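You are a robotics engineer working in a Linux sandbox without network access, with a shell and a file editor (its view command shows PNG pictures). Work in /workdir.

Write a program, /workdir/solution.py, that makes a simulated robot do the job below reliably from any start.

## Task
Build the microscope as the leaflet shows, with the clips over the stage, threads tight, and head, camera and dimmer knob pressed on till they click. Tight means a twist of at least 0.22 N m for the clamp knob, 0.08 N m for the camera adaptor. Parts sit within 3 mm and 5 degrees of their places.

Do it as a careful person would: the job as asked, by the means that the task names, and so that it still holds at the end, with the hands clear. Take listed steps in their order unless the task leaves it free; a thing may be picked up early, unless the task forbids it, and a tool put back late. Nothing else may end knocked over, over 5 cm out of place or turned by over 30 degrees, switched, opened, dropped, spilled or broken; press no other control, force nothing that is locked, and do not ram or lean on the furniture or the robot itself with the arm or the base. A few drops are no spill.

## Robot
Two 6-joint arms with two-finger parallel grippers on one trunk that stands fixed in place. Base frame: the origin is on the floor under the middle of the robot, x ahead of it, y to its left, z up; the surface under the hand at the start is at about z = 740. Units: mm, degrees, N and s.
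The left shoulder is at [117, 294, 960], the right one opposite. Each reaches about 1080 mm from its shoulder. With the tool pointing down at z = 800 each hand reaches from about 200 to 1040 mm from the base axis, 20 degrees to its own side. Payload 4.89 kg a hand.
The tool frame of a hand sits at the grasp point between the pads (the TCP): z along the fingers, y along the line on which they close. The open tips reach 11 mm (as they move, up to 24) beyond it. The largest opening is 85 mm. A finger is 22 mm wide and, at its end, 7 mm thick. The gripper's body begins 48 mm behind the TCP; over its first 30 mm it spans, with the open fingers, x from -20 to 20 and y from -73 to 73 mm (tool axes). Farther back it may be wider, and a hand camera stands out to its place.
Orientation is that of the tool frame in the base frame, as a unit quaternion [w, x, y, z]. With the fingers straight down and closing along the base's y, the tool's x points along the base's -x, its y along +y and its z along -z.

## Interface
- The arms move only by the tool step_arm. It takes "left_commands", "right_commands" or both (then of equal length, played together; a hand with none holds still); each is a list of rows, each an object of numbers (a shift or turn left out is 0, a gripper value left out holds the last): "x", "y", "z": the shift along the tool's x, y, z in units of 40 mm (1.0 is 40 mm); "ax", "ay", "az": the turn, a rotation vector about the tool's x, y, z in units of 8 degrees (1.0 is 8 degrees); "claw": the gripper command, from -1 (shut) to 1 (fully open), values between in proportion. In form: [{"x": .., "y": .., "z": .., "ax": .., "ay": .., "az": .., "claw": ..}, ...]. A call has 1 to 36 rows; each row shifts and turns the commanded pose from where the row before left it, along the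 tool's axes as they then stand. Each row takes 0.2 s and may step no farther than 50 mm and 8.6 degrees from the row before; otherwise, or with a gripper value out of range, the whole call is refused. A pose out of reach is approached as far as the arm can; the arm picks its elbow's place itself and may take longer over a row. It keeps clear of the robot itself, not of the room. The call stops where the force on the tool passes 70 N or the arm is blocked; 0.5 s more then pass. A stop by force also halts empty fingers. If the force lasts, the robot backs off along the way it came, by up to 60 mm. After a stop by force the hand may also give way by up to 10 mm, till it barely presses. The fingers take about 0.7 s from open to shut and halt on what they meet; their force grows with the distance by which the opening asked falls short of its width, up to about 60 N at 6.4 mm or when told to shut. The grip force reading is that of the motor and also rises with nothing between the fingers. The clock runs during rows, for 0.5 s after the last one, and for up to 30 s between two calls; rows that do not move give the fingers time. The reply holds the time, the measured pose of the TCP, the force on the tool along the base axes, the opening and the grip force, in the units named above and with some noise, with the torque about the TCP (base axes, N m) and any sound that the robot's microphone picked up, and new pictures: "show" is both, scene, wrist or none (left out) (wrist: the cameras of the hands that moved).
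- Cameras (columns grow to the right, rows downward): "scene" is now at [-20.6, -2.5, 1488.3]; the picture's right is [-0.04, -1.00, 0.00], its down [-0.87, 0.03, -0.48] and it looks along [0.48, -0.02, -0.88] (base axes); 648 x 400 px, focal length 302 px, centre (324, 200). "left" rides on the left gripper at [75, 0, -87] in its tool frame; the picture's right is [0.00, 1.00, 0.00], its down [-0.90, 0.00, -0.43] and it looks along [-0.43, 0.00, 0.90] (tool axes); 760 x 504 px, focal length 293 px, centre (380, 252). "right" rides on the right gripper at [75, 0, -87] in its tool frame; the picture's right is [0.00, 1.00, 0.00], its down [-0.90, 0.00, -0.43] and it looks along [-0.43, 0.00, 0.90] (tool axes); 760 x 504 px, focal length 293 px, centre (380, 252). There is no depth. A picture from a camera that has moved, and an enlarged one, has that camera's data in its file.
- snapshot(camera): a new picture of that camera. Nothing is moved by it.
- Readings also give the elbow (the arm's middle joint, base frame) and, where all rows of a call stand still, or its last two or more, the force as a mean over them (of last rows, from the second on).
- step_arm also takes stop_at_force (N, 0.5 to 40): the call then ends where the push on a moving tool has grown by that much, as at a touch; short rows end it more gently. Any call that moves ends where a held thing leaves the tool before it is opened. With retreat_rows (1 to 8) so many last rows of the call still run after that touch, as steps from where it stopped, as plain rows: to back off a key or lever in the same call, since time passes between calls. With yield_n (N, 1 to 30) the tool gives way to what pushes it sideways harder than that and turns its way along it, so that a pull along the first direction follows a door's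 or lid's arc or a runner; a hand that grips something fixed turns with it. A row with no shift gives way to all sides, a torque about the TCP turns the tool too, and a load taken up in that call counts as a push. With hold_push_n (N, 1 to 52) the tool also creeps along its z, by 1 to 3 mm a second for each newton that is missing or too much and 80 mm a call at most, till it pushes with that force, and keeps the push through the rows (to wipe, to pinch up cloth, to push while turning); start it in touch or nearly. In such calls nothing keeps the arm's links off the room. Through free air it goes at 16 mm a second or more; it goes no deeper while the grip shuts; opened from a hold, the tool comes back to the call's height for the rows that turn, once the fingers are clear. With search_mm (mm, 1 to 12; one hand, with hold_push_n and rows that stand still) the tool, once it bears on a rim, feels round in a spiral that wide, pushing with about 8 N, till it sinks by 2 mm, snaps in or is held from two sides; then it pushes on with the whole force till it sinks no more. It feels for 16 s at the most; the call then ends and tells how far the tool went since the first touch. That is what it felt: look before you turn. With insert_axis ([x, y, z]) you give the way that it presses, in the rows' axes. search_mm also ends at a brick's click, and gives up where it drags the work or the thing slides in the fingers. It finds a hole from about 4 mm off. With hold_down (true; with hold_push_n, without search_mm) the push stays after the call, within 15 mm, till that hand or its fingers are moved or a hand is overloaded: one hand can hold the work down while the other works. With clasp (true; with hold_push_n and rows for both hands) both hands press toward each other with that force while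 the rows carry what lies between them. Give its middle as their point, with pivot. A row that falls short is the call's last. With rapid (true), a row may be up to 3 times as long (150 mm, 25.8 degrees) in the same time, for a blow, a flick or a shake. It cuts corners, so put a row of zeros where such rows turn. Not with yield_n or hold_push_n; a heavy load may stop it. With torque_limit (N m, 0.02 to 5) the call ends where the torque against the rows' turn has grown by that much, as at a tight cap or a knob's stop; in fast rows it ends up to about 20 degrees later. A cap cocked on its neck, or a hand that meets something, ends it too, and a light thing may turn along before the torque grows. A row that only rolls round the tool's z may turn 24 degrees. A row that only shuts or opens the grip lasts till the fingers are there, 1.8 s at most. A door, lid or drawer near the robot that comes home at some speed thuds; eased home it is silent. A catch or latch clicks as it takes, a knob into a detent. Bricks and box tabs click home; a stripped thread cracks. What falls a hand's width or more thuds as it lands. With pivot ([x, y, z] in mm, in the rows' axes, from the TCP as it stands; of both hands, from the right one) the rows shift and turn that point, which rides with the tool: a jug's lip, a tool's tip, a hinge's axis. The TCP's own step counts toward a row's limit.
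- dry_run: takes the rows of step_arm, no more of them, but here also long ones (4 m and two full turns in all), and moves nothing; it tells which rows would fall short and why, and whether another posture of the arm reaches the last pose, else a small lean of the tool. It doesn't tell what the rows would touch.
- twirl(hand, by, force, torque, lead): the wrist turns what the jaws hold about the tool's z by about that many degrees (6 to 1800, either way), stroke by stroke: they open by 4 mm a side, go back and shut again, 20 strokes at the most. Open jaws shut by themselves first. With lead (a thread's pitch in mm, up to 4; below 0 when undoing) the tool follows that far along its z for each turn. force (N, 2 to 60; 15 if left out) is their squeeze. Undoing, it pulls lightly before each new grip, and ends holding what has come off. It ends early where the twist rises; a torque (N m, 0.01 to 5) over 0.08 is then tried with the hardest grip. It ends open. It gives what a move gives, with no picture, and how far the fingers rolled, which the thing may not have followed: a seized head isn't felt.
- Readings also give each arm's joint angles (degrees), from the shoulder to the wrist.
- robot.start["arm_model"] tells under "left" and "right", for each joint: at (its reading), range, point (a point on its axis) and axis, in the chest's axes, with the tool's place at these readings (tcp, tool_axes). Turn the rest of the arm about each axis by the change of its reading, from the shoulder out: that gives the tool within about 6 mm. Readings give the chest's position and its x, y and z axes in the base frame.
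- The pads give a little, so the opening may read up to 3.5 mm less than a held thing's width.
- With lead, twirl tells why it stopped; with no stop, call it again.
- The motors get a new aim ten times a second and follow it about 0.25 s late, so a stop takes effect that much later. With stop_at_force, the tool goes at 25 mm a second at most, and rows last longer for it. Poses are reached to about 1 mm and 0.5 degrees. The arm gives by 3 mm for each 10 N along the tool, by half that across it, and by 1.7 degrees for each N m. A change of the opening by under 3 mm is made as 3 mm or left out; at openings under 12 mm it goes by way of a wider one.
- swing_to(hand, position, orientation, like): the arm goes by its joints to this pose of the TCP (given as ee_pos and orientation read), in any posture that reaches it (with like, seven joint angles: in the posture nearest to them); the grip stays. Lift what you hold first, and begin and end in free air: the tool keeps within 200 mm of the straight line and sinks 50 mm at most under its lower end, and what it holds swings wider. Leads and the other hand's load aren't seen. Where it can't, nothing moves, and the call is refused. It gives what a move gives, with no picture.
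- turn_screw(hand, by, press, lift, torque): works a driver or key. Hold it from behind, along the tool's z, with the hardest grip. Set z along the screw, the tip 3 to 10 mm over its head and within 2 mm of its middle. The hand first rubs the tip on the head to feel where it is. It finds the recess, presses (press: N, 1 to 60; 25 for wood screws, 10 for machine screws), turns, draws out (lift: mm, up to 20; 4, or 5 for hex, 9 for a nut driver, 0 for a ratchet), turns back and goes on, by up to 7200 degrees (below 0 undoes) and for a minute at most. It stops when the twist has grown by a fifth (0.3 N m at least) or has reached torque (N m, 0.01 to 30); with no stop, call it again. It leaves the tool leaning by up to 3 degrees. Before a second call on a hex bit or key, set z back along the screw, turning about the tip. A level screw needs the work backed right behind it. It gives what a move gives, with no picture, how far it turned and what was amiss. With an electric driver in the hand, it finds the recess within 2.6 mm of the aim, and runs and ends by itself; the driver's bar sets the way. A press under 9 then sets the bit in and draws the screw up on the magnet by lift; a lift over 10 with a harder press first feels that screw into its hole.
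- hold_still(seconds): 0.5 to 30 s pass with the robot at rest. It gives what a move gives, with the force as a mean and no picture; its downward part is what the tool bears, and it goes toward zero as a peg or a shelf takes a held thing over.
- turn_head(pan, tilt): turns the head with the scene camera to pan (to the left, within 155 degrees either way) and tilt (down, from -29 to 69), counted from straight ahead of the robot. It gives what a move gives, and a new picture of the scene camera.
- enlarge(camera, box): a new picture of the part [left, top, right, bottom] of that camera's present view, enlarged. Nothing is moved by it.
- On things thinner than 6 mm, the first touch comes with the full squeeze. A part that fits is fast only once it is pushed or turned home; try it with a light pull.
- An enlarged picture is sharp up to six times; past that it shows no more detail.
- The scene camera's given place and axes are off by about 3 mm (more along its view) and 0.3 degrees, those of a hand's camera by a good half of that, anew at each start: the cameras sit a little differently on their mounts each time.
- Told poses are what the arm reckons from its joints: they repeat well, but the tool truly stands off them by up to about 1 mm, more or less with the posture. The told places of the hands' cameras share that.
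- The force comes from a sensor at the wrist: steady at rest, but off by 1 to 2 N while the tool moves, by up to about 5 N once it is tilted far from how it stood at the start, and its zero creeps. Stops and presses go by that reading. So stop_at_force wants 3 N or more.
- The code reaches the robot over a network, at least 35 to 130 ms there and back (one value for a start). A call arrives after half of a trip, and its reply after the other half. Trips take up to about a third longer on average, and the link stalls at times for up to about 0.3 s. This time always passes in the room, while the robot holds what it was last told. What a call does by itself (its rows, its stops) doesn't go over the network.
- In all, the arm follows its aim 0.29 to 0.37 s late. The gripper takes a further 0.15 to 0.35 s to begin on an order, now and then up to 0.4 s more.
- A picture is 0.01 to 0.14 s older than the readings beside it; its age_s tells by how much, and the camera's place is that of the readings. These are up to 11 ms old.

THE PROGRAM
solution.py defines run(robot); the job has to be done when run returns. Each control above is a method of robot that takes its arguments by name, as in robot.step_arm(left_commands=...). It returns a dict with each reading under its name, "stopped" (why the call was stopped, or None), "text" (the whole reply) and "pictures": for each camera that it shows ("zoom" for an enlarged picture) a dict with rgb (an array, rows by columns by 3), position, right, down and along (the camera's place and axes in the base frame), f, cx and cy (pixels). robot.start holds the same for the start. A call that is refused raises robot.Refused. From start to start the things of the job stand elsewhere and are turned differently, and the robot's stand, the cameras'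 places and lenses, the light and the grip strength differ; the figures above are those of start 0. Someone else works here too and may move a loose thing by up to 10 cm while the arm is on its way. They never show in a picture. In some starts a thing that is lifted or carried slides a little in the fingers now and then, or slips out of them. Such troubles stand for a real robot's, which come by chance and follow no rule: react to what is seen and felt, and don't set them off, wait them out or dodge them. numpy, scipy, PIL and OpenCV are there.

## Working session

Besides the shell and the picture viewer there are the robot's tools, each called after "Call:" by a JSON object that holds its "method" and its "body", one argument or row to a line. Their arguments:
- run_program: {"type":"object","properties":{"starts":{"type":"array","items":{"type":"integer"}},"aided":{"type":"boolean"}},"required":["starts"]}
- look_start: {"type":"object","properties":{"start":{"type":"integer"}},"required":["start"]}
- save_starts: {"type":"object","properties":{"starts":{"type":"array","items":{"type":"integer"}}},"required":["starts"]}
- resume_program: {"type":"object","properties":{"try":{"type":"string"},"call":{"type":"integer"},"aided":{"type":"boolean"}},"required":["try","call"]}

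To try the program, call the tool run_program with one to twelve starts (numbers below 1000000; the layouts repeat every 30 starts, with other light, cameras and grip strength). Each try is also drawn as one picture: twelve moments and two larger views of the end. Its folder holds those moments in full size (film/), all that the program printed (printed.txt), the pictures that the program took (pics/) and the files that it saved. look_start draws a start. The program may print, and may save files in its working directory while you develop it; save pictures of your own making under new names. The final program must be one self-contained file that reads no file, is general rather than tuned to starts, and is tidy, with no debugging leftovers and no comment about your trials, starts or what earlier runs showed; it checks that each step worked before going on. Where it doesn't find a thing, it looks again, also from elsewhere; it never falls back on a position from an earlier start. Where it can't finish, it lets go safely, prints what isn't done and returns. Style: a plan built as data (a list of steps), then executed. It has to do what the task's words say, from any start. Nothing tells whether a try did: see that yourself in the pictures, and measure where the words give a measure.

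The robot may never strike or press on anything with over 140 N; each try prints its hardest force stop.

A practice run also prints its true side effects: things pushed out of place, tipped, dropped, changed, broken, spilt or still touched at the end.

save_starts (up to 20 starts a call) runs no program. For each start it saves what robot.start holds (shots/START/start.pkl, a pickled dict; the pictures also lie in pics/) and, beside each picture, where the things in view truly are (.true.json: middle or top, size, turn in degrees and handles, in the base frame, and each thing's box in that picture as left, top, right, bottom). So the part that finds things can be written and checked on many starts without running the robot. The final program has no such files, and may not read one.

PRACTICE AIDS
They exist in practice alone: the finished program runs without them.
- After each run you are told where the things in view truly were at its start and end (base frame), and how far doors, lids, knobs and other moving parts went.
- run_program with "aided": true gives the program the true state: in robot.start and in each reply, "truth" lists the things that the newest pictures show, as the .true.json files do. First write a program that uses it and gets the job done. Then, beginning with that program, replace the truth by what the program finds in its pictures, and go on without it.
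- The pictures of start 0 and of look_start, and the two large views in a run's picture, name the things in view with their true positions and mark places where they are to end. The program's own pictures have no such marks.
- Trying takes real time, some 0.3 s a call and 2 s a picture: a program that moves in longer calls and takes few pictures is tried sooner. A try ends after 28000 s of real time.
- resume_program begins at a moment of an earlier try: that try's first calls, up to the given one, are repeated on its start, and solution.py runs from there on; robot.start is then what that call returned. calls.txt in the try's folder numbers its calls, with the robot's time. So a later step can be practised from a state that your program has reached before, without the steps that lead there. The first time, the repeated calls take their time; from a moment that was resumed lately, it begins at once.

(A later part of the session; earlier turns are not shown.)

```bash
cd /workdir && cat src/a_geo.py src/b_shape.py src/c_kit.py
```

```text
import itertools
import math
from contextlib import suppress
from dataclasses import dataclass, field
from functools import cache, cached_property

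import cv2
import numpy as np
from scipy import ndimage
from scipy.spatial import ConvexHull, cKDTree
from scipy.spatial.transform import Rotation

# ---------------------------------------------------------------------------
# Geometry: poses are 4 x 4 matrices, lengths mm, angles degrees
# ---------------------------------------------------------------------------

X, Y, Z = np.eye(3)


def unit(v):
    v = np.asarray(v, float)
    return v / np.maximum(np.linalg.norm(v, axis=-1, keepdims=True), 1e-12)


def pose(rotation=None, position=(0, 0, 0)):
    T = np.eye(4)
    if rotation is not None:
        T[:3, :3] = rotation
    T[:3, 3] = position
    return T


def shift(x=0.0, y=0.0, z=0.0):
    return pose(None, (x, y, z))


def turn(axis, degrees):
    return pose(Rotation.from_rotvec(unit(axis) * math.radians(degrees)).as_matrix())


def moved(T, by):
    """T shifted by a vector in the outer frame."""
    return pose(T[:3, :3], T[:3, 3] + by)


def turned(T, rotation, about):
    """T turned in the outer frame about a point."""
    R = rotation[:3, :3]
    return pose(R @ T[:3, :3], R @ (T[:3, 3] - about) + about)


def inverse(T):
    return pose(T[:3, :3].T, -T[:3, :3].T @ T[:3, 3])


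def apply(T, points):
    """Points through one pose, or through a stack of poses."""
    points = np.asarray(points, float)
    if T.ndim == 2:
        return points @ T[:3, :3].T + T[:3, 3]
    return points @ T[:, :3, :3].transpose(0, 2, 1) + T[:, None, :3, 3]


def rotvec(R):
    return Rotation.from_matrix(R[..., :3, :3]).as_rotvec(degrees=True)


def angle(a, b):
    return math.degrees(math.acos(np.clip(unit(a) @ unit(b), -1, 1)))


def align(a, b):
    """The smallest turn that takes direction a to direction b."""
    axis = np.cross(unit(a), unit(b))
    if np.linalg.norm(axis) < 1e-9:
        axis = np.cross(a, X if abs(unit(a)[0]) < 0.9 else Y)
    return turn(axis, angle(a, b))


def heading(v):
    return math.degrees(math.atan2(v[1], v[0]))


def bearing(degrees):
    return np.array([math.cos(math.radians(degrees)), math.sin(math.radians(degrees)), 0.0])


def wrap(degrees, period=360.0):
    return (degrees + period / 2) % period - period / 2


def gap(A, B):
    """Distance and angle between two poses."""
    return (float(np.linalg.norm(A[:3, 3] - B[:3, 3])),
            float(np.linalg.norm(rotvec(A[:3, :3].T @ B[:3, :3]))))


def frame(z, y, position=(0, 0, 0)):
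    """The pose with this z axis and its y axis as near to y as it can be."""
    z = unit(z)
    x = unit(np.cross(y, z))
    return pose(np.column_stack([x, np.cross(z, x), z]), position)


def between(A, B, fractions):
    """Poses on the straight way from A to B."""
    s = np.asarray(fractions, float)[:, None]
    out = np.tile(np.eye(4), (len(s), 1, 1))
    out[:, :3, 3] = A[:3, 3] + s * (B[:3, 3] - A[:3, 3])
    way = rotvec(A[:3, :3].T @ B[:3, :3])
    out[:, :3, :3] = A[:3, :3] @ Rotation.from_rotvec(s * way, degrees=True).as_matrix()
    return out


# ---------------------------------------------------------------------------
# Shapes: profiles swept round a point (turned parts) or a rectangle (boxes)
# ---------------------------------------------------------------------------

MATERIALS = ("black", "grey", "glass", "white", "steel", "red", "blue", "brass",
             "yellow", "orange", "mat", "table", "other")
BLACK, GREY, GLASS, WHITE, STEEL, RED, BLUE, BRASS, YELLOW, ORANGE, MAT, TABLE, OTHER = range(13)
LENS_ROOM = 15.0    # nothing but its own housing is this near to a camera


class Solid:
    """A profile swept round a core rectangle, or cut out of its shape's other solids.

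    The profile is a closed list of (offset from the core, height[, material from here on])
    that runs outward along the bottom, up the outside and inward along the top.
    """

    def __init__(self, profile, core=(0, 0), at=None, cut=False):
        self.outline = np.array([p[:2] for p in profile], float)
        self.materials = list(itertools.accumulate(
            profile[1:], lambda last, p: p[2] if len(p) > 2 else last, initial=profile[0][2]))
        self.core = np.array(core, float)
        self.at = np.eye(4) if at is None else at
        self.back = inverse(self.at).astype(np.float32)
        self.cut = cut
        self.hub = -self.core.min()
        self._tabulate()

    def _tabulate(self):
        outline = self.outline.copy()
        outline[outline[:, 0] <= self.hub, 0] -= 50
        self.low = (self.outline.min(0) - (0, 6) - (6 * (self.outline[:, 0].min() > self.hub), 0))
        span = self.outline.max(0) + 6 - self.low
        self.step = max(0.06, math.sqrt(span.prod() / 250e3))
        inside = np.zeros(np.ceil(span / self.step).astype(int)[::-1], np.uint8)
        corners = np.round(((outline - self.low) / self.step - 0.5) * 16).astype(np.int32)
        cv2.fillPoly(inside, [corners], 1, shift=4)
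        outward, inward = (cv2.distanceTransform(m, cv2.DIST_L2, cv2.DIST_MASK_PRECISE)
                           for m in (1 - inside, inside))
        self.table = ((outward - np.maximum(inward - 1, 0)) * self.step).astype(np.float32)

    def distance(self, points):
        p = points @ self.back[:3, :3].T + self.back[:3, 3]
        a = np.abs(p[..., 0]) - np.float32(self.core[0])
        b = np.abs(p[..., 1]) - np.float32(self.core[1])
        d = np.sqrt(np.maximum(a, 0) ** 2 + np.maximum(b, 0) ** 2) + np.minimum(np.maximum(a, b), 0)
        u = (d - float(self.low[0])) / self.step
        v = (p[..., 2] - float(self.low[1])) / self.step
        rows, columns = self.table.shape
        i, j = np.clip(u, 0, columns - 0.5), np.clip(v, 0, rows - 0.5)
        beyond = np.sqrt((u - i) ** 2 + (v - j) ** 2) * self.step
        return self.table[j.astype(np.int32), i.astype(np.int32)] + beyond

    def _stations(self, spacing):
        """Round the outline: a place on the core (-1..1 each way) and the outward direction."""
        stations = []
        corners = [(1, 1), (-1, 1), (-1, -1), (1, -1)]
        arc = 6 if self.core.any() else 12
        for k, corner in enumerate(corners):
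            stations += [(*corner, 90 * (k + i / arc)) for i in range(arc)]
            count = math.ceil(2 * self.core[k % 2] / spacing)
            ahead = np.subtract(corners[(k + 1) % 4], corner)
            stations += [(*(corner + ahead * i / count), 90 * (k + 1)) for i in range(count)]
        return np.array(stations + [(1, 1, 360)], float)

    def mesh(self, spacing):
        """Faces (middle, normal, area, material) and edges (middle, way, normals, crease)."""
        ends = np.roll(self.outline, -1, 0)
        way = unit(ends - self.outline)
        stations = self._stations(spacing)
        phi = np.radians(stations[:, 2])
        out = np.column_stack([np.cos(phi), np.sin(phi)])
        between_stations = unit(out[:-1] + out[1:])
        flip = -1 if self.cut else 1

        def ring(d, z):
            flat = stations[:, :2] * (self.core + min(d, 0)) + max(d, 0) * out
            return np.column_stack([flat, np.full(len(flat), z)])

        def normals(k):
            rise = np.full(len(between_stations), -way[k, 0])
            return flip * np.column_stack([between_stations * way[k, 1], rise])

        faces, edges = [], []
        for k, (start, end) in enumerate(zip(self.outline, ends)):
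            if max(start[0], end[0]) <= self.hub:
                continue
            count = math.ceil(np.linalg.norm(end - start) / spacing - 1e-6)
            rings = [ring(*(start + (end - start) * i / count)) for i in range(count + 1)]
            normal, ones = normals(k), np.ones(len(out) - 1)
            crease = start[0] > self.hub and (way[k] @ way[k - 1] < 0.88 or self.materials[k] != self.materials[k - 1])
            edges.append(((rings[0][1:] + rings[0][:-1]) / 2, np.diff(rings[0], axis=0),
                          normals(k - 1), normal, ones * crease))
            sharp = (stations[:-1, 2] % 90 == 45) & (max(start[0], end[0]) < 0.3)
            for lower, upper in zip(rings, rings[1:]):
                middle, along = (lower + upper) / 2, (upper - lower)[:-1]
                area = np.linalg.norm(np.cross(np.diff(middle, axis=0), along), axis=1)
                faces.append(((middle[1:] + middle[:-1]) / 2, normal, area, ones * self.materials[k]))
                if abs(way[k, 1]) > 0.1:
                    edges.append((middle[:-1], along, np.roll(normal, 1, 0), normal, sharp))
        faces, edges = ([np.concatenate(column) for column in zip(*rows)] for rows in (faces, edges))
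        R = self.at[:3, :3].T
        return ([apply(self.at, faces[0]), faces[1] @ R, faces[2], faces[3].astype(int)],
                [apply(self.at, edges[0]), edges[1] @ R, edges[2] @ R, edges[3] @ R, edges[4] > 0])


def lathe(*profile, at=None, cut=False):
    return Solid(profile, at=at, cut=cut)


def disc(radius, bottom, top, material, chamfer=0.0, at=None):
    c = max(chamfer, 0.01)
    return lathe((0, bottom, material), (radius - c, bottom), (radius, bottom + c), (radius, top - c),
                 (radius - c, top), (0, top), at=at)


def bore(radius, bottom, top, material, at=None, chamfer=0.01, floor=None):
    """A blind hole from above; the rim is at top."""
    return lathe((0, bottom, material if floor is None else floor), (radius, bottom, material),
                 (radius, top - chamfer), (radius + chamfer, top), (radius + chamfer, top + 3, OTHER),
                 (0, top + 3), at=at, cut=True)


def block(size, bottom, top, material, corner=0.0, fillet=0.0, at=None, hole=None, floor=None,
          chamfer=0.8):
    """A box with rounded corners and edges, and a square hole through it or down to a floor."""
    core = np.array(size) / 2 - corner
    arc = np.radians([0, 11, 33.5, 56.5, 79, 90]) if fillet else np.zeros(1)
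    profile = [(corner - fillet * (1 - math.sin(a)), bottom + fillet * (1 - math.cos(a))) for a in arc]
    profile += [(d, top + bottom - z) for d, z in reversed(profile)]
    hub = -core.min()
    if hole is None:
        profile = [(hub, bottom), *profile, (hub, top)]
    else:
        d = hole / 2 + hub
        profile += [(d + chamfer, top), (d, top - chamfer)]
        if floor is None:
            profile += [(d, bottom + chamfer), (d + chamfer, bottom)]
        else:
            profile = [(hub, bottom), *profile, (d, floor), (hub, floor)]
    return Solid([(*profile[0], material), *profile[1:]], core, at)


def thin_out(points, spacing):
    """Indices of about one point in each cell of this size."""
    return np.unique(np.round(points / spacing), axis=0, return_index=True)[1]


class Shape:
    """Solids that make one rigid thing, with samples of its surface and its edges.

    symmetry is the turn about z that leaves it as it was: 0 for a round thing.
    tips tells whether it may be found lying or leaning, flips whether it is the same upside down.
    """

    def __init__(self, name, solids, symmetry=360, spacing=2.0, tips=True, flips=False):
        self.name, self.symmetry, self.spacing, self.tips, self.flips = name, symmetry, spacing, tips, flips
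        self.solids = sorted(solids, key=lambda solid: solid.cut)
        meshes = [solid.mesh(spacing) for solid in self.solids]
        self.hulls = [(solid, edges[0][ConvexHull(edges[0], qhull_options="QJ").vertices])
                      for solid, (_, edges) in zip(self.solids, meshes) if not solid.cut]
        faces, edges = ([np.concatenate(column) for column in zip(*rows)] for rows in zip(*meshes))
        keep = self._exposed(faces[0], faces[1]) & (faces[2] > 1e-3)
        self.points, self.normals, self.areas, self.materials = (a[keep] for a in faces)
        keep = self._exposed(edges[0], unit(edges[2] + edges[3])) & (np.abs(edges[1]).sum(1) > 0.05)
        self.edges, self.ways, self.before, self.after, self.creases = (a[keep] for a in edges)
        self.low, self.high = self.edges.min(0), self.edges.max(0)
        self.middle = (self.low + self.high) / 2
        self.radius = float(np.linalg.norm(self.edges - self.middle, axis=1).max())
        self.corners = self.edges[ConvexHull(self.edges).vertices]
        skin = np.concatenate([self.edges[self.creases], self.edges, self.points])
        self.skin = skin[thin_out(skin, max(4.0, 1.3 * spacing))]
        feet = np.concatenate([self.corners, self.edges[self.creases]])
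        self.feet = feet[thin_out(feet, 2 + self.radius / 6)].astype(np.float32)

    def _exposed(self, points, normals):
        depth = 0.1 + 2 * max(solid.step for solid in self.solids)
        return (np.abs(self.distance(points)) < depth) & (self.distance(points + 3 * depth * normals) > 0)

    def distance(self, points):
        """Signed distance from the surface, in the shape's own frame."""
        points = np.asarray(points, np.float32)
        d = self.solids[0].distance(points)
        for solid in self.solids[1:]:
            d = np.maximum(d, -solid.distance(points)) if solid.cut else np.minimum(d, solid.distance(points))
        return d

    @cached_property
    def walls(self):
        """For each solid, the planes of its hull."""
        return [ConvexHull(hull, qhull_options="QJ").equations for _, hull in self.hulls]

    @cached_property
    def balance(self):
        """Its centre of mass."""
        points = np.random.default_rng(0).uniform(self.low, self.high, (30000, 3))
        return points[self.distance(points) < 0].mean(0) * ((1, 0, 1) if self.symmetry == 360 else (0, 0, 1))

    @cached_property
    def rests(self):
        """Turns in which the shape comes to lie when it is dropped on a level surface."""
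        rng, corners = np.random.default_rng(0), (self.corners - self.balance).astype(np.float32)
        downs = unit(rng.normal(size=(100, 3)))
        for wobble in np.geomspace(0.25, 0.004, 30):
            tries = unit(downs[:, None] + wobble * rng.normal(size=(100, 8, 3)) * (np.arange(8) > 0)[:, None])
            downs = tries[np.arange(100), (tries.astype(np.float32) @ corners.T).max(2).argmin(1)]
        return np.array([align(down, -Z) for down in downs])

    @property
    def stands(self):
        """Whether it can be stood upright on a level surface."""
        sole = self.corners[self.corners[:, 2] < self.low[2] + 0.3, :2] - self.balance[:2]
        return bool(ConvexHull(sole).equations[:, 2].max() < -4)

    def rests_near(self, T):
        """The few different rests that are the least tilted from T, each turned as T is."""
        rests = np.concatenate([np.eye(4)[None][:self.stands], self.rests])
        ups = rests[:, 2, :3]
        if self.symmetry == 0:
            ups = np.outer(np.hypot(ups[:, 0], ups[:, 1]), bearing(heading(T[2, :3]))) + ups * Z
        chosen = []
        for up in ups[np.argsort(-ups @ T[2, :3])]:
            if ((ups @ up > 0.995).sum() >= 5 or up[2] == 1) and all(angle(up, other) > 40 for other in chosen):
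                chosen.append(up)
        return [align(T[:3, :3] @ up, Z) @ pose(T[:3, :3]) for up in chosen[:3]]

    def copies(self, T, step=15):
        """The poses that can't be told from T."""
        return np.array([T @ turn(Z, spin) for spin in range(0, 360, self.symmetry or step)])

    def apart(self, A, B):
        """Distance and angle between two of its poses."""
        distance = float(np.linalg.norm(apply(A, self.middle) - apply(B, self.middle)))
        if self.symmetry == 0:
            return distance, angle(A[:3, 2], B[:3, 2])
        return distance, min(gap(A, copy)[1] for copy in self.copies(B))

    def hides(self, points, eye):
        """Which points the shape hides from the eye; both are given in its own frame."""
        toward = unit(eye - points)
        along = np.einsum("ij,ij->i", self.middle - points, toward)
        half = self.radius ** 2 - ((self.middle - points) ** 2).sum(1) + along ** 2
        half = np.sqrt(np.maximum(half, 0))
        at = np.maximum(along - half, 0.2)
        end = np.minimum(along + half, np.linalg.norm(eye - points, axis=1) - LENS_ROOM)
        hidden = np.zeros(len(points), bool)
        live = np.flatnonzero(at < end)
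        while len(live):
            steps = at[live, None] + np.arange(6) * (0.25 + 0.06 * np.minimum(at[live, None], 20))
            d = self.distance(points[live, None] + steps[..., None] * toward[live, None])
            hidden[live] = d.min(1) < -0.02
            at[live] = steps[:, -1] + np.maximum(d[:, -1], 0.4)
            live = live[~hidden[live] & (at[live] < end[live])]
        return hidden

    def outline(self, eye, most, rng, wanted=True):
        """Indices of up to most of the wanted edge samples that show from the eye, evenly spread."""
        toward = unit(eye - self.edges)
        facing = (self.before * toward).sum(1) * (self.after * toward).sum(1)
        length = np.linalg.norm(np.cross(self.ways, toward), axis=1) * (self.creases | (facing < 0)) * wanted
        if not length.any():
            return np.zeros(0, int)
        chosen = np.unique(spread(length, 4 * most, rng))
        lifted = self.edges[chosen] + 0.15 * unit(self.before[chosen] + self.after[chosen])
        chosen = chosen[~self.hides(lifted, eye)]
        return chosen[spread(np.ones(len(chosen)), most, rng)] if len(chosen) > most else chosen


def spread(weights, count, rng):
    """count indices, each as often as its weight asks."""
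    total = np.cumsum(weights)
    return np.searchsorted(total, (np.arange(count) + rng.uniform(0.1, 0.9, count)) * total[-1] / count)


@dataclass(eq=False)
class Body:
    """A shape at a pose."""
    shape: Shape
    T: np.ndarray

    @property
    def middle(self):
        return apply(self.T, self.shape.middle)

    @property
    def skin(self):
        return apply(self.T, self.shape.skin)

    @property
    def bounds(self):
        corners = apply(self.T, self.shape.corners)
        return corners.min(0), corners.max(0)

    def distance(self, points):
        return self.shape.distance(apply(inverse(self.T), points))

    def hides(self, points, eye):
        back = inverse(self.T)
        return self.shape.hides(apply(back, points), apply(back, eye))

    def near(self, other, margin=0.0):
        return np.linalg.norm(self.middle - other.middle) < self.shape.radius + other.shape.radius + margin

    def encloses(self, points):
        """Which points lie in a part or in one of its holes; furniture encloses nothing."""
        local = apply(inverse(self.T), points)
        inside = np.any([(local @ walls[:, :3].T + walls[:, 3]).max(-1) < 0 for walls in self.shape.walls], 0)
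        return inside & (self.shape.tips and self.shape.spacing <= 3)

    def overlaps(self, other):
        """Whether the two take the same room."""
        if max(self.shape.spacing, other.shape.spacing) > 3 or not self.near(other):
            return False
        small, large = sorted((self, other), key=lambda body: body.shape.radius)
        return (large.distance(small.skin) < 0.5).mean() > 0.35


def clearance(points, radii, bodies, far=30.0):
    """For each set of balls (sets x balls x 3), its distance from the bodies, up to far."""
    least = np.full(len(points), far)
    radii = np.broadcast_to(radii, points.shape[1])
    reach = far + radii.max()
    low, high = points.min(1) - reach, points.max(1) + reach
    for body in bodies:
        lowest, highest = body.bounds
        sets = np.flatnonzero(((low < highest) & (high > lowest)).all(1))
        if len(sets):
            off = np.abs(points[sets] - (lowest + highest) / 2) - (highest - lowest) / 2
            i, j = np.nonzero(np.maximum(np.maximum(off[..., 0], off[..., 1]), off[..., 2]) - radii
                              < least[sets, None])
            np.minimum.at(least, sets[i], body.distance(points[sets[i], j]) - radii[j])
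    return least


def clearance_at(poses, points, radii, bodies, far):
    """The clearance of one set of balls at each of many poses."""
    batches = np.array_split(poses.astype(np.float32), 1 + len(poses) * len(points) // 150_000)
    return np.concatenate([clearance(apply(batch, points), radii, bodies, far) for batch in batches if len(batch)])


# ---------------------------------------------------------------------------
# The kit. Each part stands on z = 0 as it does in the finished microscope;
# x runs from the stage to the column, y to the left.
# ---------------------------------------------------------------------------

SIDEWAYS = turn(X, 90)      # takes a solid's z to -y
DECK = 22.0                 # the top of the base plate
COLUMN = 95.0               # from the optical axis to the column
CLIP_HOLES = ((25.0, 50.0), (25.0, -50.0))
DIMMER_PIN = (-55.0, -50.0)
TUBE_HOLES = ((-16.0, 34.0), (-16.0, -34.0))
PHOTO_PORT = 21.7           # from the optical axis to the head's threaded stud


def sleeve(height, material, x=0.0):
    return block((34, 34), 0, height, material, 2.5, 2, shift(x), hole=22.6, chamfer=1.2)


def rack(name, size, height, radius, depth):
    return Shape(name, [block(size, 0, height, GREY, 3, 1),
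                        *(bore(radius, height - depth, height, BLACK, shift(0, y), 0.6) for y in (30, -30))],
                 180, tips=False)


def make_kit():
    shapes = [
        Shape("base", [
            block((210, 150), 0, DECK, WHITE, 6.5, 0, shift(25)),
            block((22, 22), DECK - 1, DECK + 120, STEEL, 1, 1, shift(COLUMN)),
            disc(4, DECK + 119, DECK + 140, STEEL, 0.8, shift(COLUMN)),
            disc(3, DECK - 1, DECK + 10, STEEL, 0.6, shift(*DIMMER_PIN)),
            bore(28.5, DECK - 3, DECK, WHITE),
            *(bore(3.2, DECK - 15, DECK, BLACK, shift(*hole)) for hole in CLIP_HOLES)], spacing=3, tips=False),
        Shape("dimmer knob", [lathe(
            (0, 10, BLACK), (3.1, 10), (3.1, 0), (9.5, 0), (10, 0.5), (10, 14.3), (9.3, 15),
            (8.1, 15, YELLOW), (0, 15))], 0),
        Shape("stage plate", [disc(28, 0, 12, BLACK, 0.7)], 0, flips=True),
        Shape("stage clip", [
            lathe((0, 0, STEEL), (2.1, 0), (3, 0.9), (3, 14), (6.5, 14), (7, 14.5), (7, 26.2), (7.2, 26.3),
                  (7.2, 35.3), (6.4, 36), (0, 36)),
            block((36, 8.6), 23.1, 24.3, STEEL, at=shift(22))], spacing=1.5),
        Shape("long spacer", [sleeve(40, BLACK)], 90, flips=True),
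        Shape("ring light", [
            lathe((18.3, 0, WHITE), (28.7, 0), (28.7, 3.8, BLACK), (28.7, 11.2), (27.9, 12), (19.1, 12),
                  (18.3, 11.2)),
            block((56, 22), 0, 12, BLACK, 1, 1, shift(52)), sleeve(28, BLACK, COLUMN)]),
        Shape("short spacer", [sleeve(16, BLUE)], 90, flips=True),
        Shape("focus arm", [
            block((54.4, 54.4), 0, 20, WHITE, 5.5, 2.5, hole=40.6, chamfer=1.2),
            block((58, 28), 0, 20, WHITE, 2, 2, shift(52.5)), sleeve(36, WHITE, COLUMN),
            *(disc(12.2, 16, 28, BLACK, 1, shift(COLUMN, 0, 18) @ turn(X, side)) for side in (90, -90))]),
        Shape("column washer", [lathe(
            (5.4, 0, BRASS), (15.3, 0), (15.9, 0.6), (15.9, 7.4), (15.3, 8), (5.4, 8), (4.4, 7), (4.4, 1))],
              0, flips=True),
        Shape("clamp knob", [lathe(
            (0, 15, RED), (4.25, 15), (4.25, 1.2), (5.4, 0), (16.2, 0), (16.85, 0.6), (16.85, 19.4), (16.2, 20),
            (0, 20))], 0),
        Shape("zoom body", [
            disc(17, 0, 12, STEEL, 1), block((40, 40), 11.8, 43, BLACK, 2, 1.5),
            block((54, 54), 42, 74, WHITE, 5, 3.5, hole=30.6, floor=61), disc(13, 60, 61.4, GLASS),
            disc(12.3, 26, 38, ORANGE, 1, shift(0, 0, 58) @ SIDEWAYS)]),
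        Shape("head", [
            block((30, 30), 0, 11, STEEL, 2, 1), block((44, 40), 10, 40, WHITE, 4, 2, shift(18.7)),
            block((36.4, 105), 10, 40, WHITE, 5, 2, shift(-15.8)),
            disc(5.9, 39.5, 48.5, STEEL, 0.8, shift(PHOTO_PORT)),
            *(bore(11.25, 22, 40, WHITE, shift(*hole), 0.8, GLASS) for hole in TUBE_HOLES)]),
        Shape("camera adaptor", [lathe(
            (0, 12, STEEL), (6, 12), (6, 0.8), (6.8, 0), (13.5, 0), (14, 0.5), (14, 23.5), (13.5, 24),
            (8, 24, BLACK), (8, 33), (7, 34), (5, 34, GLASS), (0, 34))], 0),
        Shape("camera", [lathe(
            (0, 12, BLUE), (8.25, 12), (8.25, 0), (17.3, 0), (18, 0.7), (18, 24, BLACK), (18, 29, BLUE),
            (18, 34.6), (16.5, 36.1), (12, 36.1, BLACK), (0, 36.1))], 0),
        Shape("eye tube", [lathe(
            (0, 0, STEEL), (10, 0), (11, 1), (11, 16), (13.3, 16), (14, 16.7), (14, 20, BLACK),
            (14, 29.5, STEEL), (14, 37.4), (13.4, 38), (10.3, 38), (9.3, 37), (9.3, 22.5),
            (8, 22.5, GLASS), (0, 22.5))], 0),
        Shape("eyepiece", [lathe(
            (0, 0, STEEL), (8, 0), (9, 1), (9, 15, BLACK), (12, 15), (13, 16), (13, 19, WHITE),
            (13, 21, BLACK), (13, 36.1), (12, 37.1), (9, 37.1, GLASS), (0, 37.1))], 0),
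        Shape("eye cup", [lathe(
            (13.35, 0, GREY), (16.4, 0), (16.4, 8), (17.5, 8.1), (17.5, 17.4), (16.9, 18), (12.5, 18), (10.5, 16),
            (10.5, 8.7), (13.35, 8.7))], 0),
        rack("clip rack", (26, 90), 16, 3.35, 15),
        rack("tube rack", (35, 101), 6, 11.5, 4),
        rack("eyepiece rack", (31, 101), 6, 9.5, 4),
        Shape("head rack", [block((48, 48), 0, 12, GREY, 3, 1, hole=31, floor=4)], 90, tips=False),
        Shape("scrap tray", [Solid([(-36.5, 0, RED), (7, 0), (7, 20), (4.5, 20), (4.5, 2), (-36.5, 2)], (41.5, 36.5))],
              180, spacing=3, tips=False),
        Shape("mat", [block((550, 630), 0, 10, MAT, 2)], 180, spacing=12),
        Shape("table", [block((830, 1360), -30, 0, TABLE)], spacing=40),
        Shape("unseen parts", [block((830, 1360), 0, 90, OTHER)], spacing=200),
        Shape("wall", [block((2000, 200), -700, 700, OTHER, at=shift(y=100))], spacing=400),
        Shape("leaflet", [block((305, 430), -4, 0, OTHER, at=turn(Y, -58) @ shift(152.5)),
                          block((70, 430), 0, 110, OTHER, at=shift(125)),
                          block((260, 432), 0, 3, OTHER, at=shift(128))], spacing=12),
    ]
    return {shape.name: shape for shape in shapes}


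KIT = make_kit()
```

```bash
cd /workdir && cat src/d_arm.py src/e_view.py
```

```text
# ---------------------------------------------------------------------------
# The gripper, in its tool frame
# ---------------------------------------------------------------------------

WIDEST = 85.0
LENS = frame((-0.4304, 0, 0.9026), (-0.9026, 0, -0.4304), (75, 0, -87))
FINGER = Shape("finger", [block((22, 37.5), -6.4, 0, OTHER, 4, at=shift(z=-18.75) @ SIDEWAYS),
                          block((15, 7), -44, -5.5, OTHER, at=shift(y=9.6)),
                          block((30, 31), -58, -42, OTHER, 1, at=shift(y=17))], spacing=3)
INNER_LINK = Shape("inner link", [block((39, 13), -3, 60, OTHER)], spacing=6)
OUTER_LINK = Shape("outer link", [block((30, 16), -7, 60, OTHER)], spacing=6)
PALM = Shape("palm", [block((40, 54), -80, -48, OTHER, 2), block((62, 90), -104, -72, OTHER, 20),
                      disc(39, -145, -95, OTHER), block((28, 42), -126, -77, OTHER, 2, at=shift(-44)),
                      block((32, 32), -30, -4, OTHER, 2, at=LENS),
                      block((14, 20), 0, 50, OTHER, at=frame((0.9, 0, 0.43), Y, (35, 0, -126)))], spacing=8)
STAND = Shape("stand", [block((330, 1100), -223, -163, OTHER), block((200, 200), -163, 640, OTHER, at=shift(-150))],
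              spacing=50)
HAND_BALLS = np.array([(0, 0, -105, 50), (0, 35, -50, 40), (0, -35, -50, 40), (0, 0, 0, 45), (78, 0, -98, 26)], float)


def tip_reach(opening):
    """How far beyond the TCP the finger tips are."""
    return math.sqrt(57.5 ** 2 - (opening / 2 - 5.7) ** 2) - 33.0


def hand_parts(opening, tool=np.eye(4)):
    half, tip = opening / 2, tip_reach(opening)
    swing = math.radians(40) - math.asin((half - 5.7) / 57.5)
    knuckle = np.array([0, 30.6 + 37 * math.cos(swing - 0.2), -83.5 + 37 * math.sin(swing - 0.2)])
    root = np.array([0, 13.2, -77.5])
    side = [(FINGER, shift(0, half, tip)),
            (INNER_LINK, frame((0, half + 7.5, tip - 44.5) - root, Y, root)),
            (OUTER_LINK, frame((0, half + 25.5, tip - 51) - knuckle, Y, knuckle))]
    return [Body(shape, tool @ mirror @ T) for shape, T in side for mirror in (np.eye(4), turn(Z, 180))] + [
        Body(PALM, tool)]


@cache
def hand_skin(opening):
    """Points on the gripper, and how far clear of things each is to stay."""
    parts = hand_parts(opening)
    return (np.concatenate([part.skin for part in parts]),
            np.concatenate([np.full(len(part.shape.skin), 0.0 if part.shape is FINGER else 3.0) for part in parts]))


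# ---------------------------------------------------------------------------
# An arm's joints and links
# ---------------------------------------------------------------------------

class Chain:
    """The six joints of an arm, from the robot's own account of them."""
    FOLDED = 146.0      # the elbow's angle beyond which the arm comes too near itself

    def __init__(self, model, chest):
        self.moving = [i for i, axis in enumerate(model["axis"]) if any(axis)]
        self.rest, self.limits = (np.array(model[key], float)[self.moving] for key in ("at", "range"))
        self.limits[2, 1] = self.FOLDED
        self.limits[4] = 20, 160
        self.points = p = apply(chest, np.array(model["point"])[self.moving])
        self.axes = a = unit(np.array(model["axis"])[self.moving] @ chest[:3, :3].T)
        self.tool = chest @ frame(model["tool_axes"][2], model["tool_axes"][1], model["tcp"])
        inward, down = unit(p[1] - p[0]), self.tool[:3, 2]
        elbow = p[2] + ((p[1] - p[2]) @ inward) * inward
        wrist = p[5] - 100 * down
        links = [(0, p[0] - 165 * Z, p[0] + 65 * Z, 62), (0, p[0], p[1] + 70 * inward, 62),
                 (1, p[1], elbow, 56), (1, p[2] - 55 * inward, elbow + 70 * inward, 62),
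                 (2, p[2], p[3], 42), (2, p[3] - 62 * inward, p[3] + 70 * inward, 42),
                 (3, p[4] - 55 * unit(wrist - p[4]), wrist, 42), (4, wrist - 55 * down, p[5], 42)]
        self.links = [(joint, Shape("link", [disc(r, 0, np.linalg.norm(end - start), OTHER, 8)], spacing=25),
                       moved(align(Z, end - start), start)) for joint, start, end, r in links]
        balls = []
        for joint, start, end, r in links:
            inset = 0.5 * r * unit(end - start)
            count = math.ceil(np.linalg.norm(end - start) / r) + 1
            balls += [(joint, *centre, r + 3) for centre in np.linspace(start + inset, end - inset, count)]
        balls = np.array(balls)
        self.ball_joints, self.ball_centres, self.ball_radii = balls[:, 0].astype(int), balls[:, 1:4], balls[:, 4]

    def frames(self, q):
        """For each set of joint angles, how each link has moved from the rest posture."""
        F = np.zeros((len(q), 6, 4, 4))
        turns = Rotation.from_rotvec(((q - self.rest)[..., None] * self.axes).reshape(-1, 3), degrees=True)
        F[..., :3, :3] = turns.as_matrix().reshape(-1, 6, 3, 3)
        F[..., :3, 3] = self.points - (F[..., :3, :3] @ self.points[..., None])[..., 0]
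        F[..., 3, 3] = 1
        for k in range(1, 6):
            F[:, k] = F[:, k - 1] @ F[:, k]
        return F

    def forward(self, q):
        return self.frames(q)[:, 5] @ self.tool

    def _guess(self, poses):
        q = np.tile([self.rest[0], 10.0, 110.0, 120.0, 90.0, 0.0], (len(poses), 1))
        now, wanted = (apply(T, [[0, 0, -240]])[:, 0] - self.points[0] for T in (self.forward(q), poses))
        swing = np.degrees(np.arctan2(wanted[:, 1], wanted[:, 0]) - np.arctan2(now[:, 1], now[:, 0]))
        q[:, 0] += wrap(swing) * self.axes[0, 2]
        R = self.forward(q)[:, :3, :3].transpose(0, 2, 1) @ poses[:, :3, :3]
        roll = np.degrees(np.arctan2(R[:, 1, 0] - R[:, 0, 1], R[:, 0, 0] + R[:, 1, 1]))
        q[:, 5] = roll * np.sign(self.axes[5] @ self.tool[:3, 2])
        return q

    def solve(self, poses, spare=3.0):
        """Joint angles (elbow up, wrist down) for tool poses, and whether they are within limits."""
        q = self._guess(poses)
        for _ in range(14):
            F = self.frames(q)
            T = F[:, 5] @ self.tool
            miss = np.concatenate([poses[:, :3, 3] - T[:, :3, 3], 300 * np.radians(
                rotvec(poses[:, :3, :3] @ T[:, :3, :3].transpose(0, 2, 1)))], 1)
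            if np.abs(miss).max() < 0.01:
                break
            axes = (F[..., :3, :3] @ self.axes[..., None])[..., 0]
            points = (F[..., :3, :3] @ self.points[..., None])[..., 0] + F[..., :3, 3]
            J = np.concatenate([np.cross(axes, T[:, None, :3, 3] - points), 300 * axes], 2)
            step = np.degrees(np.linalg.solve(J @ J.transpose(0, 2, 1) + 20 * np.eye(6), J @ miss[..., None]))[..., 0]
            q = q + step * np.minimum(1, 25 / (np.abs(step).max(1, keepdims=True) + 1e-9))
        q[:, 5] = wrap(q[:, 5])
        within = ((q > self.limits[:, 0] + spare) & (q < self.limits[:, 1] - spare)).all(1)
        return q, within & (np.abs(miss).max(1) < 0.5)

    def balls(self, q):
        F = self.frames(q)[:, self.ball_joints]
        return (F[..., :3, :3] @ self.ball_centres[..., None])[..., 0] + F[..., :3, 3]

    def self_clearance(self, balls, poses):
        """How far the wrist and the gripper are from the arm's own shoulder, upper arm and forearm."""
        hand = apply(poses, HAND_BALLS[:, :3])
        joints = self.ball_joints

        def least(centres, radii, others):
            apart = np.linalg.norm(centres[:, :, None] - balls[:, None, others], axis=3)
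            return (apart - radii[:, None] - self.ball_radii[others]).min((1, 2))

        return np.minimum(least(hand, HAND_BALLS[:, 3], joints <= 2),
                          least(balls[:, joints >= 3], self.ball_radii[joints >= 3], joints <= 1))

    def bodies(self, q):
        F = self.frames(q[None])[0]
        return [Body(shape, F[joint] @ T) for joint, shape, T in self.links]

# ---------------------------------------------------------------------------
# Pictures, and fitting a shape's edges to them
# ---------------------------------------------------------------------------

RNG = np.random.default_rng(0)


def camera_pose(picture):
    return frame(picture["along"], picture["down"], picture["position"])


class Camera:
    """A camera's told seat on what carries it, and how it is found to sit off that (mount)."""

    def __init__(self, name, picture, to_carrier):
        self.name, self.f = name, picture["f"]
        self.size = np.array(picture["rgb"].shape[1::-1])
        self.seat = to_carrier @ camera_pose(picture)
        self.mount = np.eye(4)
        self.tint = None        # the mat's colour as this camera shows it


class View:
    """One picture, with the things that were in front of it (the robot's own hand)."""

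    def __init__(self, picture, camera, screens=()):
        self.rgb = np.ascontiguousarray(picture["rgb"][..., :3])
        self.camera, self.screens = camera, list(screens)
        self.told = camera_pose(picture)
        self.f = picture["f"]
        self.centre = np.array([picture["cx"], picture["cy"]]) - 0.5
        self.size = np.array(self.rgb.shape[1::-1])

    @property
    def T(self):
        return self.told @ self.camera.mount

    @property
    def eye(self):
        return self.T[:3, 3]

    def project(self, points):
        """Pixels and depths of points."""
        c = apply(inverse(self.T), points)
        depth = np.maximum(c[..., 2], 1.0)
        return c[..., :2] * (self.f / depth[..., None]) + self.centre, depth

    def inside(self, pixels, margin=0.0):
        return ((pixels >= margin) & (pixels <= self.size - 1 - margin)).all(-1)

    @cached_property
    def tones(self):
        """The picture with its dark tones stretched, so that their edges count too."""
        curve = np.log(np.arange(256, dtype=np.float32) + 25)
        return cv2.GaussianBlur(curve[self.rgb], (0, 0), 0.8)


class Trace:
    """The edges that a picture shows near those expected of a body."""
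    KEPT = 6

    def __init__(self, body, view, screens, reach, most, wanted=True):
        shape, eye = body.shape, view.eye
        wanted = wanted & view.inside(view.project(apply(body.T, shape.edges))[0], 3)
        chosen = shape.outline(apply(inverse(body.T), eye), most, RNG, wanted)
        points = apply(body.T, shape.edges[chosen])
        pixels, depth = view.project(points)
        keep = np.ones(len(chosen), bool)
        lifted = points + 0.4 * unit(eye - points) + 0.2 * unit(shape.before + shape.after)[chosen] @ body.T[:3, :3].T
        for screen in [*view.screens, *screens]:
            keep[keep] = ~screen.hides(lifted[keep], eye)
        self.view, self.local = view, shape.edges[chosen[keep]]
        self.count = len(self.local)
        if not self.count:
            return
        pixels, self.scale = pixels[keep], depth[keep] / view.f
        ahead = view.project(apply(body.T, self.local + 0.05 * unit(shape.ways[chosen[keep]])))[0]
        along = unit(ahead - pixels)
        self.across = along[:, ::-1] * (1, -1)
        self.start = (pixels * self.across).sum(1)
        self._find(view.tones, pixels, along, int(np.clip(reach / self.scale.mean(), 3, 60)))

    def _find(self, tones, pixels, along, reach):
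        steps = np.arange(-reach - 2, reach + 3)
        line = pixels[:, None] + steps[:, None] * self.across[:, None]
        width = np.clip(0.35 / self.scale.mean(), 1.0, 2.5)
        rows = [cv2.remap(tones, (line + k * width * along[:, None]).astype(np.float32), None,
                          cv2.INTER_LINEAR, borderMode=cv2.BORDER_REPLICATE) for k in (-1, 0, 1)]
        mean = sum(rows) / 3
        slope = np.linalg.norm(mean[:, 2:] - mean[:, :-2], axis=2) / 2
        aslant = np.linalg.norm(rows[2] - rows[0], axis=2)[:, 2:-2] / (2 * width)
        left, middle, right = slope[:, :-2], slope[:, 1:-1], slope[:, 2:]
        noise = 0.008 + 1.5 * np.percentile(slope, 30)
        strength = np.maximum(middle - 1.5 * aslant, 0) * ((middle > left) & (middle >= right))
        strength = strength ** 2 / (strength ** 2 + (2 * noise) ** 2) * (0.7 + 0.3 * np.tanh(8 * strength))
        offset = steps[2:-2] + 0.5 * (left - right) / np.minimum(left + right - 2 * middle, -1e-6)
        best = np.argsort(-strength, axis=1)[:, :self.KEPT]
        self.strength = np.take_along_axis(strength, best, 1)
        self.offset = np.take_along_axis(np.clip(offset, -reach - 1, reach + 1), best, 1)

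    def match(self, T, blur):
        """For each sample: the way to its edge (mm), the belief in it, its place and its normal."""
        points = apply(T, self.local)
        pixels = self.view.project(points)[0]
        gone = (pixels * self.across).sum(1) - self.start
        misses = (self.offset - gone[:, None]) * self.scale[:, None]
        blur = np.maximum(blur, 0.9 * self.scale)[:, None]
        belief = self.strength * np.exp(-0.5 * (misses / blur) ** 2)
        total = belief.sum(1)
        R = self.view.T[:3, :3]
        slant = ((pixels - self.view.centre) * self.across).sum(1) / self.view.f
        normal = np.column_stack([self.across, -slant]) @ R.T
        return (belief * misses).sum(1) / (total + 1e-9), np.minimum(total, 1.0), points, normal


def twist(step, about):
    """The small motion (shift, turn in radians) about a point."""
    return moved(turned(np.eye(4), Rotation.from_rotvec(step[3:]).as_matrix(), about), step[:3])


def slack(shifts, turns, axes=None):
    """How firmly a pose is known beforehand: mm and degrees along the given axes."""
    sigma = np.concatenate([np.broadcast_to(shifts, 3), np.radians(np.broadcast_to(turns, 3))])
    R = np.kron(np.eye(2), np.eye(3) if axes is None else axes[:3, :3])
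    return R @ np.diag(sigma ** -2.0) @ R.T


@dataclass
class Fit:
    T: np.ndarray
    support: float          # the share of the expected edges that the pictures show
    count: int


def fit_motion(bodies, views, screens, reach, prior, pivot, within=math.inf, most=300):
    """The common motion that lays the bodies' edges (those so near to the pivot) on the pictures' edges."""
    motion = np.eye(4)
    wanted = [np.linalg.norm(apply(body.T, body.shape.edges) - pivot, axis=1) < within for body in bodies]
    sights = [(k, view) for k, body in enumerate(bodies) for view in views
              if wanted[k].any() and view.inside(view.project(body.skin)[0]).any()]
    shares = np.array([body.shape.radius * edges.mean() ** 0.5 for body, edges in zip(bodies, wanted)])
    shares = (most * shares / max(shares.max(), 1e-6)).astype(int) + 6
    for stage in np.geomspace(reach / 2, 0.1, 21).reshape(3, -1):
        placed = [Body(body.shape, motion @ body.T) for body in bodies]
        traces = [(k, Trace(placed[k], view, [*screens, *placed[:k], *placed[k + 1:]], 2 * stage[0] + 0.3,
                            shares[k], wanted[k])) for k, view in sights]
        traces = [(k, trace) for k, trace in traces if trace.count > 5]
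        if not traces:
            return Fit(motion, 0.0, 0)
        for blur in np.repeat(stage, 2):
            about = apply(motion, pivot)
            miss, belief, points, normal = (np.concatenate(column) for column in zip(
                *(trace.match(motion @ bodies[k].T, blur) for k, trace in traces)))
            J = np.column_stack([normal, np.cross(points - about, normal)])
            weight = belief / (belief + 0.15) / (12 * (blur ** 2 + 0.04))
            off = np.concatenate([about - pivot, np.radians(rotvec(motion))])
            step = np.linalg.solve((J.T * weight) @ J + prior, J.T @ (weight * miss) - prior @ off)
            motion = twist(step, about) @ motion
    belief = np.concatenate([trace.match(motion @ bodies[k].T, 0.2)[1] for k, trace in traces])
    return Fit(motion, float(belief.mean()), len(belief))


def fit_edges(shape, T, views, screens=(), reach=3.0, prior=None, most=300, pivot=None):
    """The pose near T at which the shape's edges lie on the pictures' edges."""
    body = Body(shape, T)
    fit = fit_motion([body], views, screens, reach, slack(20, 30) if prior is None else prior,
                     body.middle if pivot is None else pivot, most=most)
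    return Fit(fit.T @ T, fit.support, fit.count)


def fit_mounts(bodies, views, screens, reach=4.0, fixed=()):
    """Fit the bodies' poses and the cameras' mounts together to pictures from many sides."""
    bodies = [*bodies, *fixed]
    cameras = list({view.camera.name: view.camera for view in views}.values())
    size = 6 * (len(cameras) + len(bodies))
    support = 0.0
    for stage in np.geomspace(reach / 2, 0.12, 24).reshape(4, -1):
        traces = [(k, Trace(body, view, [b for b in [*bodies, *screens] if b is not body], 2 * stage[0] + 0.3, 400))
                  for k, body in enumerate(bodies) for view in views]
        traces = [(k, trace) for k, trace in traces if trace.count > 10]
        for blur in np.repeat(stage, 2):
            H, g, beliefs = np.eye(size) * 1e-3, np.zeros(size), []
            for c, camera in enumerate(cameras):
                firm = slack(*((3.0, 0.3) if camera.name == "scene" else (1.8, 0.18)))
                off = np.concatenate([camera.mount[:3, 3], np.radians(rotvec(camera.mount))])
                H[6 * c:6 * c + 6, 6 * c:6 * c + 6] += firm
                g[6 * c:6 * c + 6] -= firm @ off
            for k, trace in traces:
                view, body = trace.view, bodies[k]
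                miss, belief, points, normal = trace.match(body.T, blur)
                c, b, R = 6 * cameras.index(view.camera), 6 * (len(cameras) + k), view.T[:3, :3]
                J = np.zeros((len(miss), size))
                J[:, c:c + 6] = -np.column_stack([normal @ R, np.cross(points - view.eye, normal) @ R])
                J[:, b:b + 6] = np.column_stack([normal, np.cross(points - body.middle, normal)]) * (body not in fixed)
                weight = belief / (belief + 0.15) / (40 * (blur ** 2 + 0.04))
                H += (J.T * weight) @ J
                g += J.T @ (weight * miss)
                beliefs.append(belief)
            steps = np.linalg.solve(H, g).reshape(-1, 6)
            for camera, step in zip(cameras, steps):
                camera.mount = camera.mount @ twist(step, np.zeros(3))
            for body, step in zip(bodies, steps[len(cameras):]):
                body.T = twist(step, body.middle) @ body.T
            support = float(np.concatenate(beliefs).mean()) if beliefs else 0.0
    return support
```

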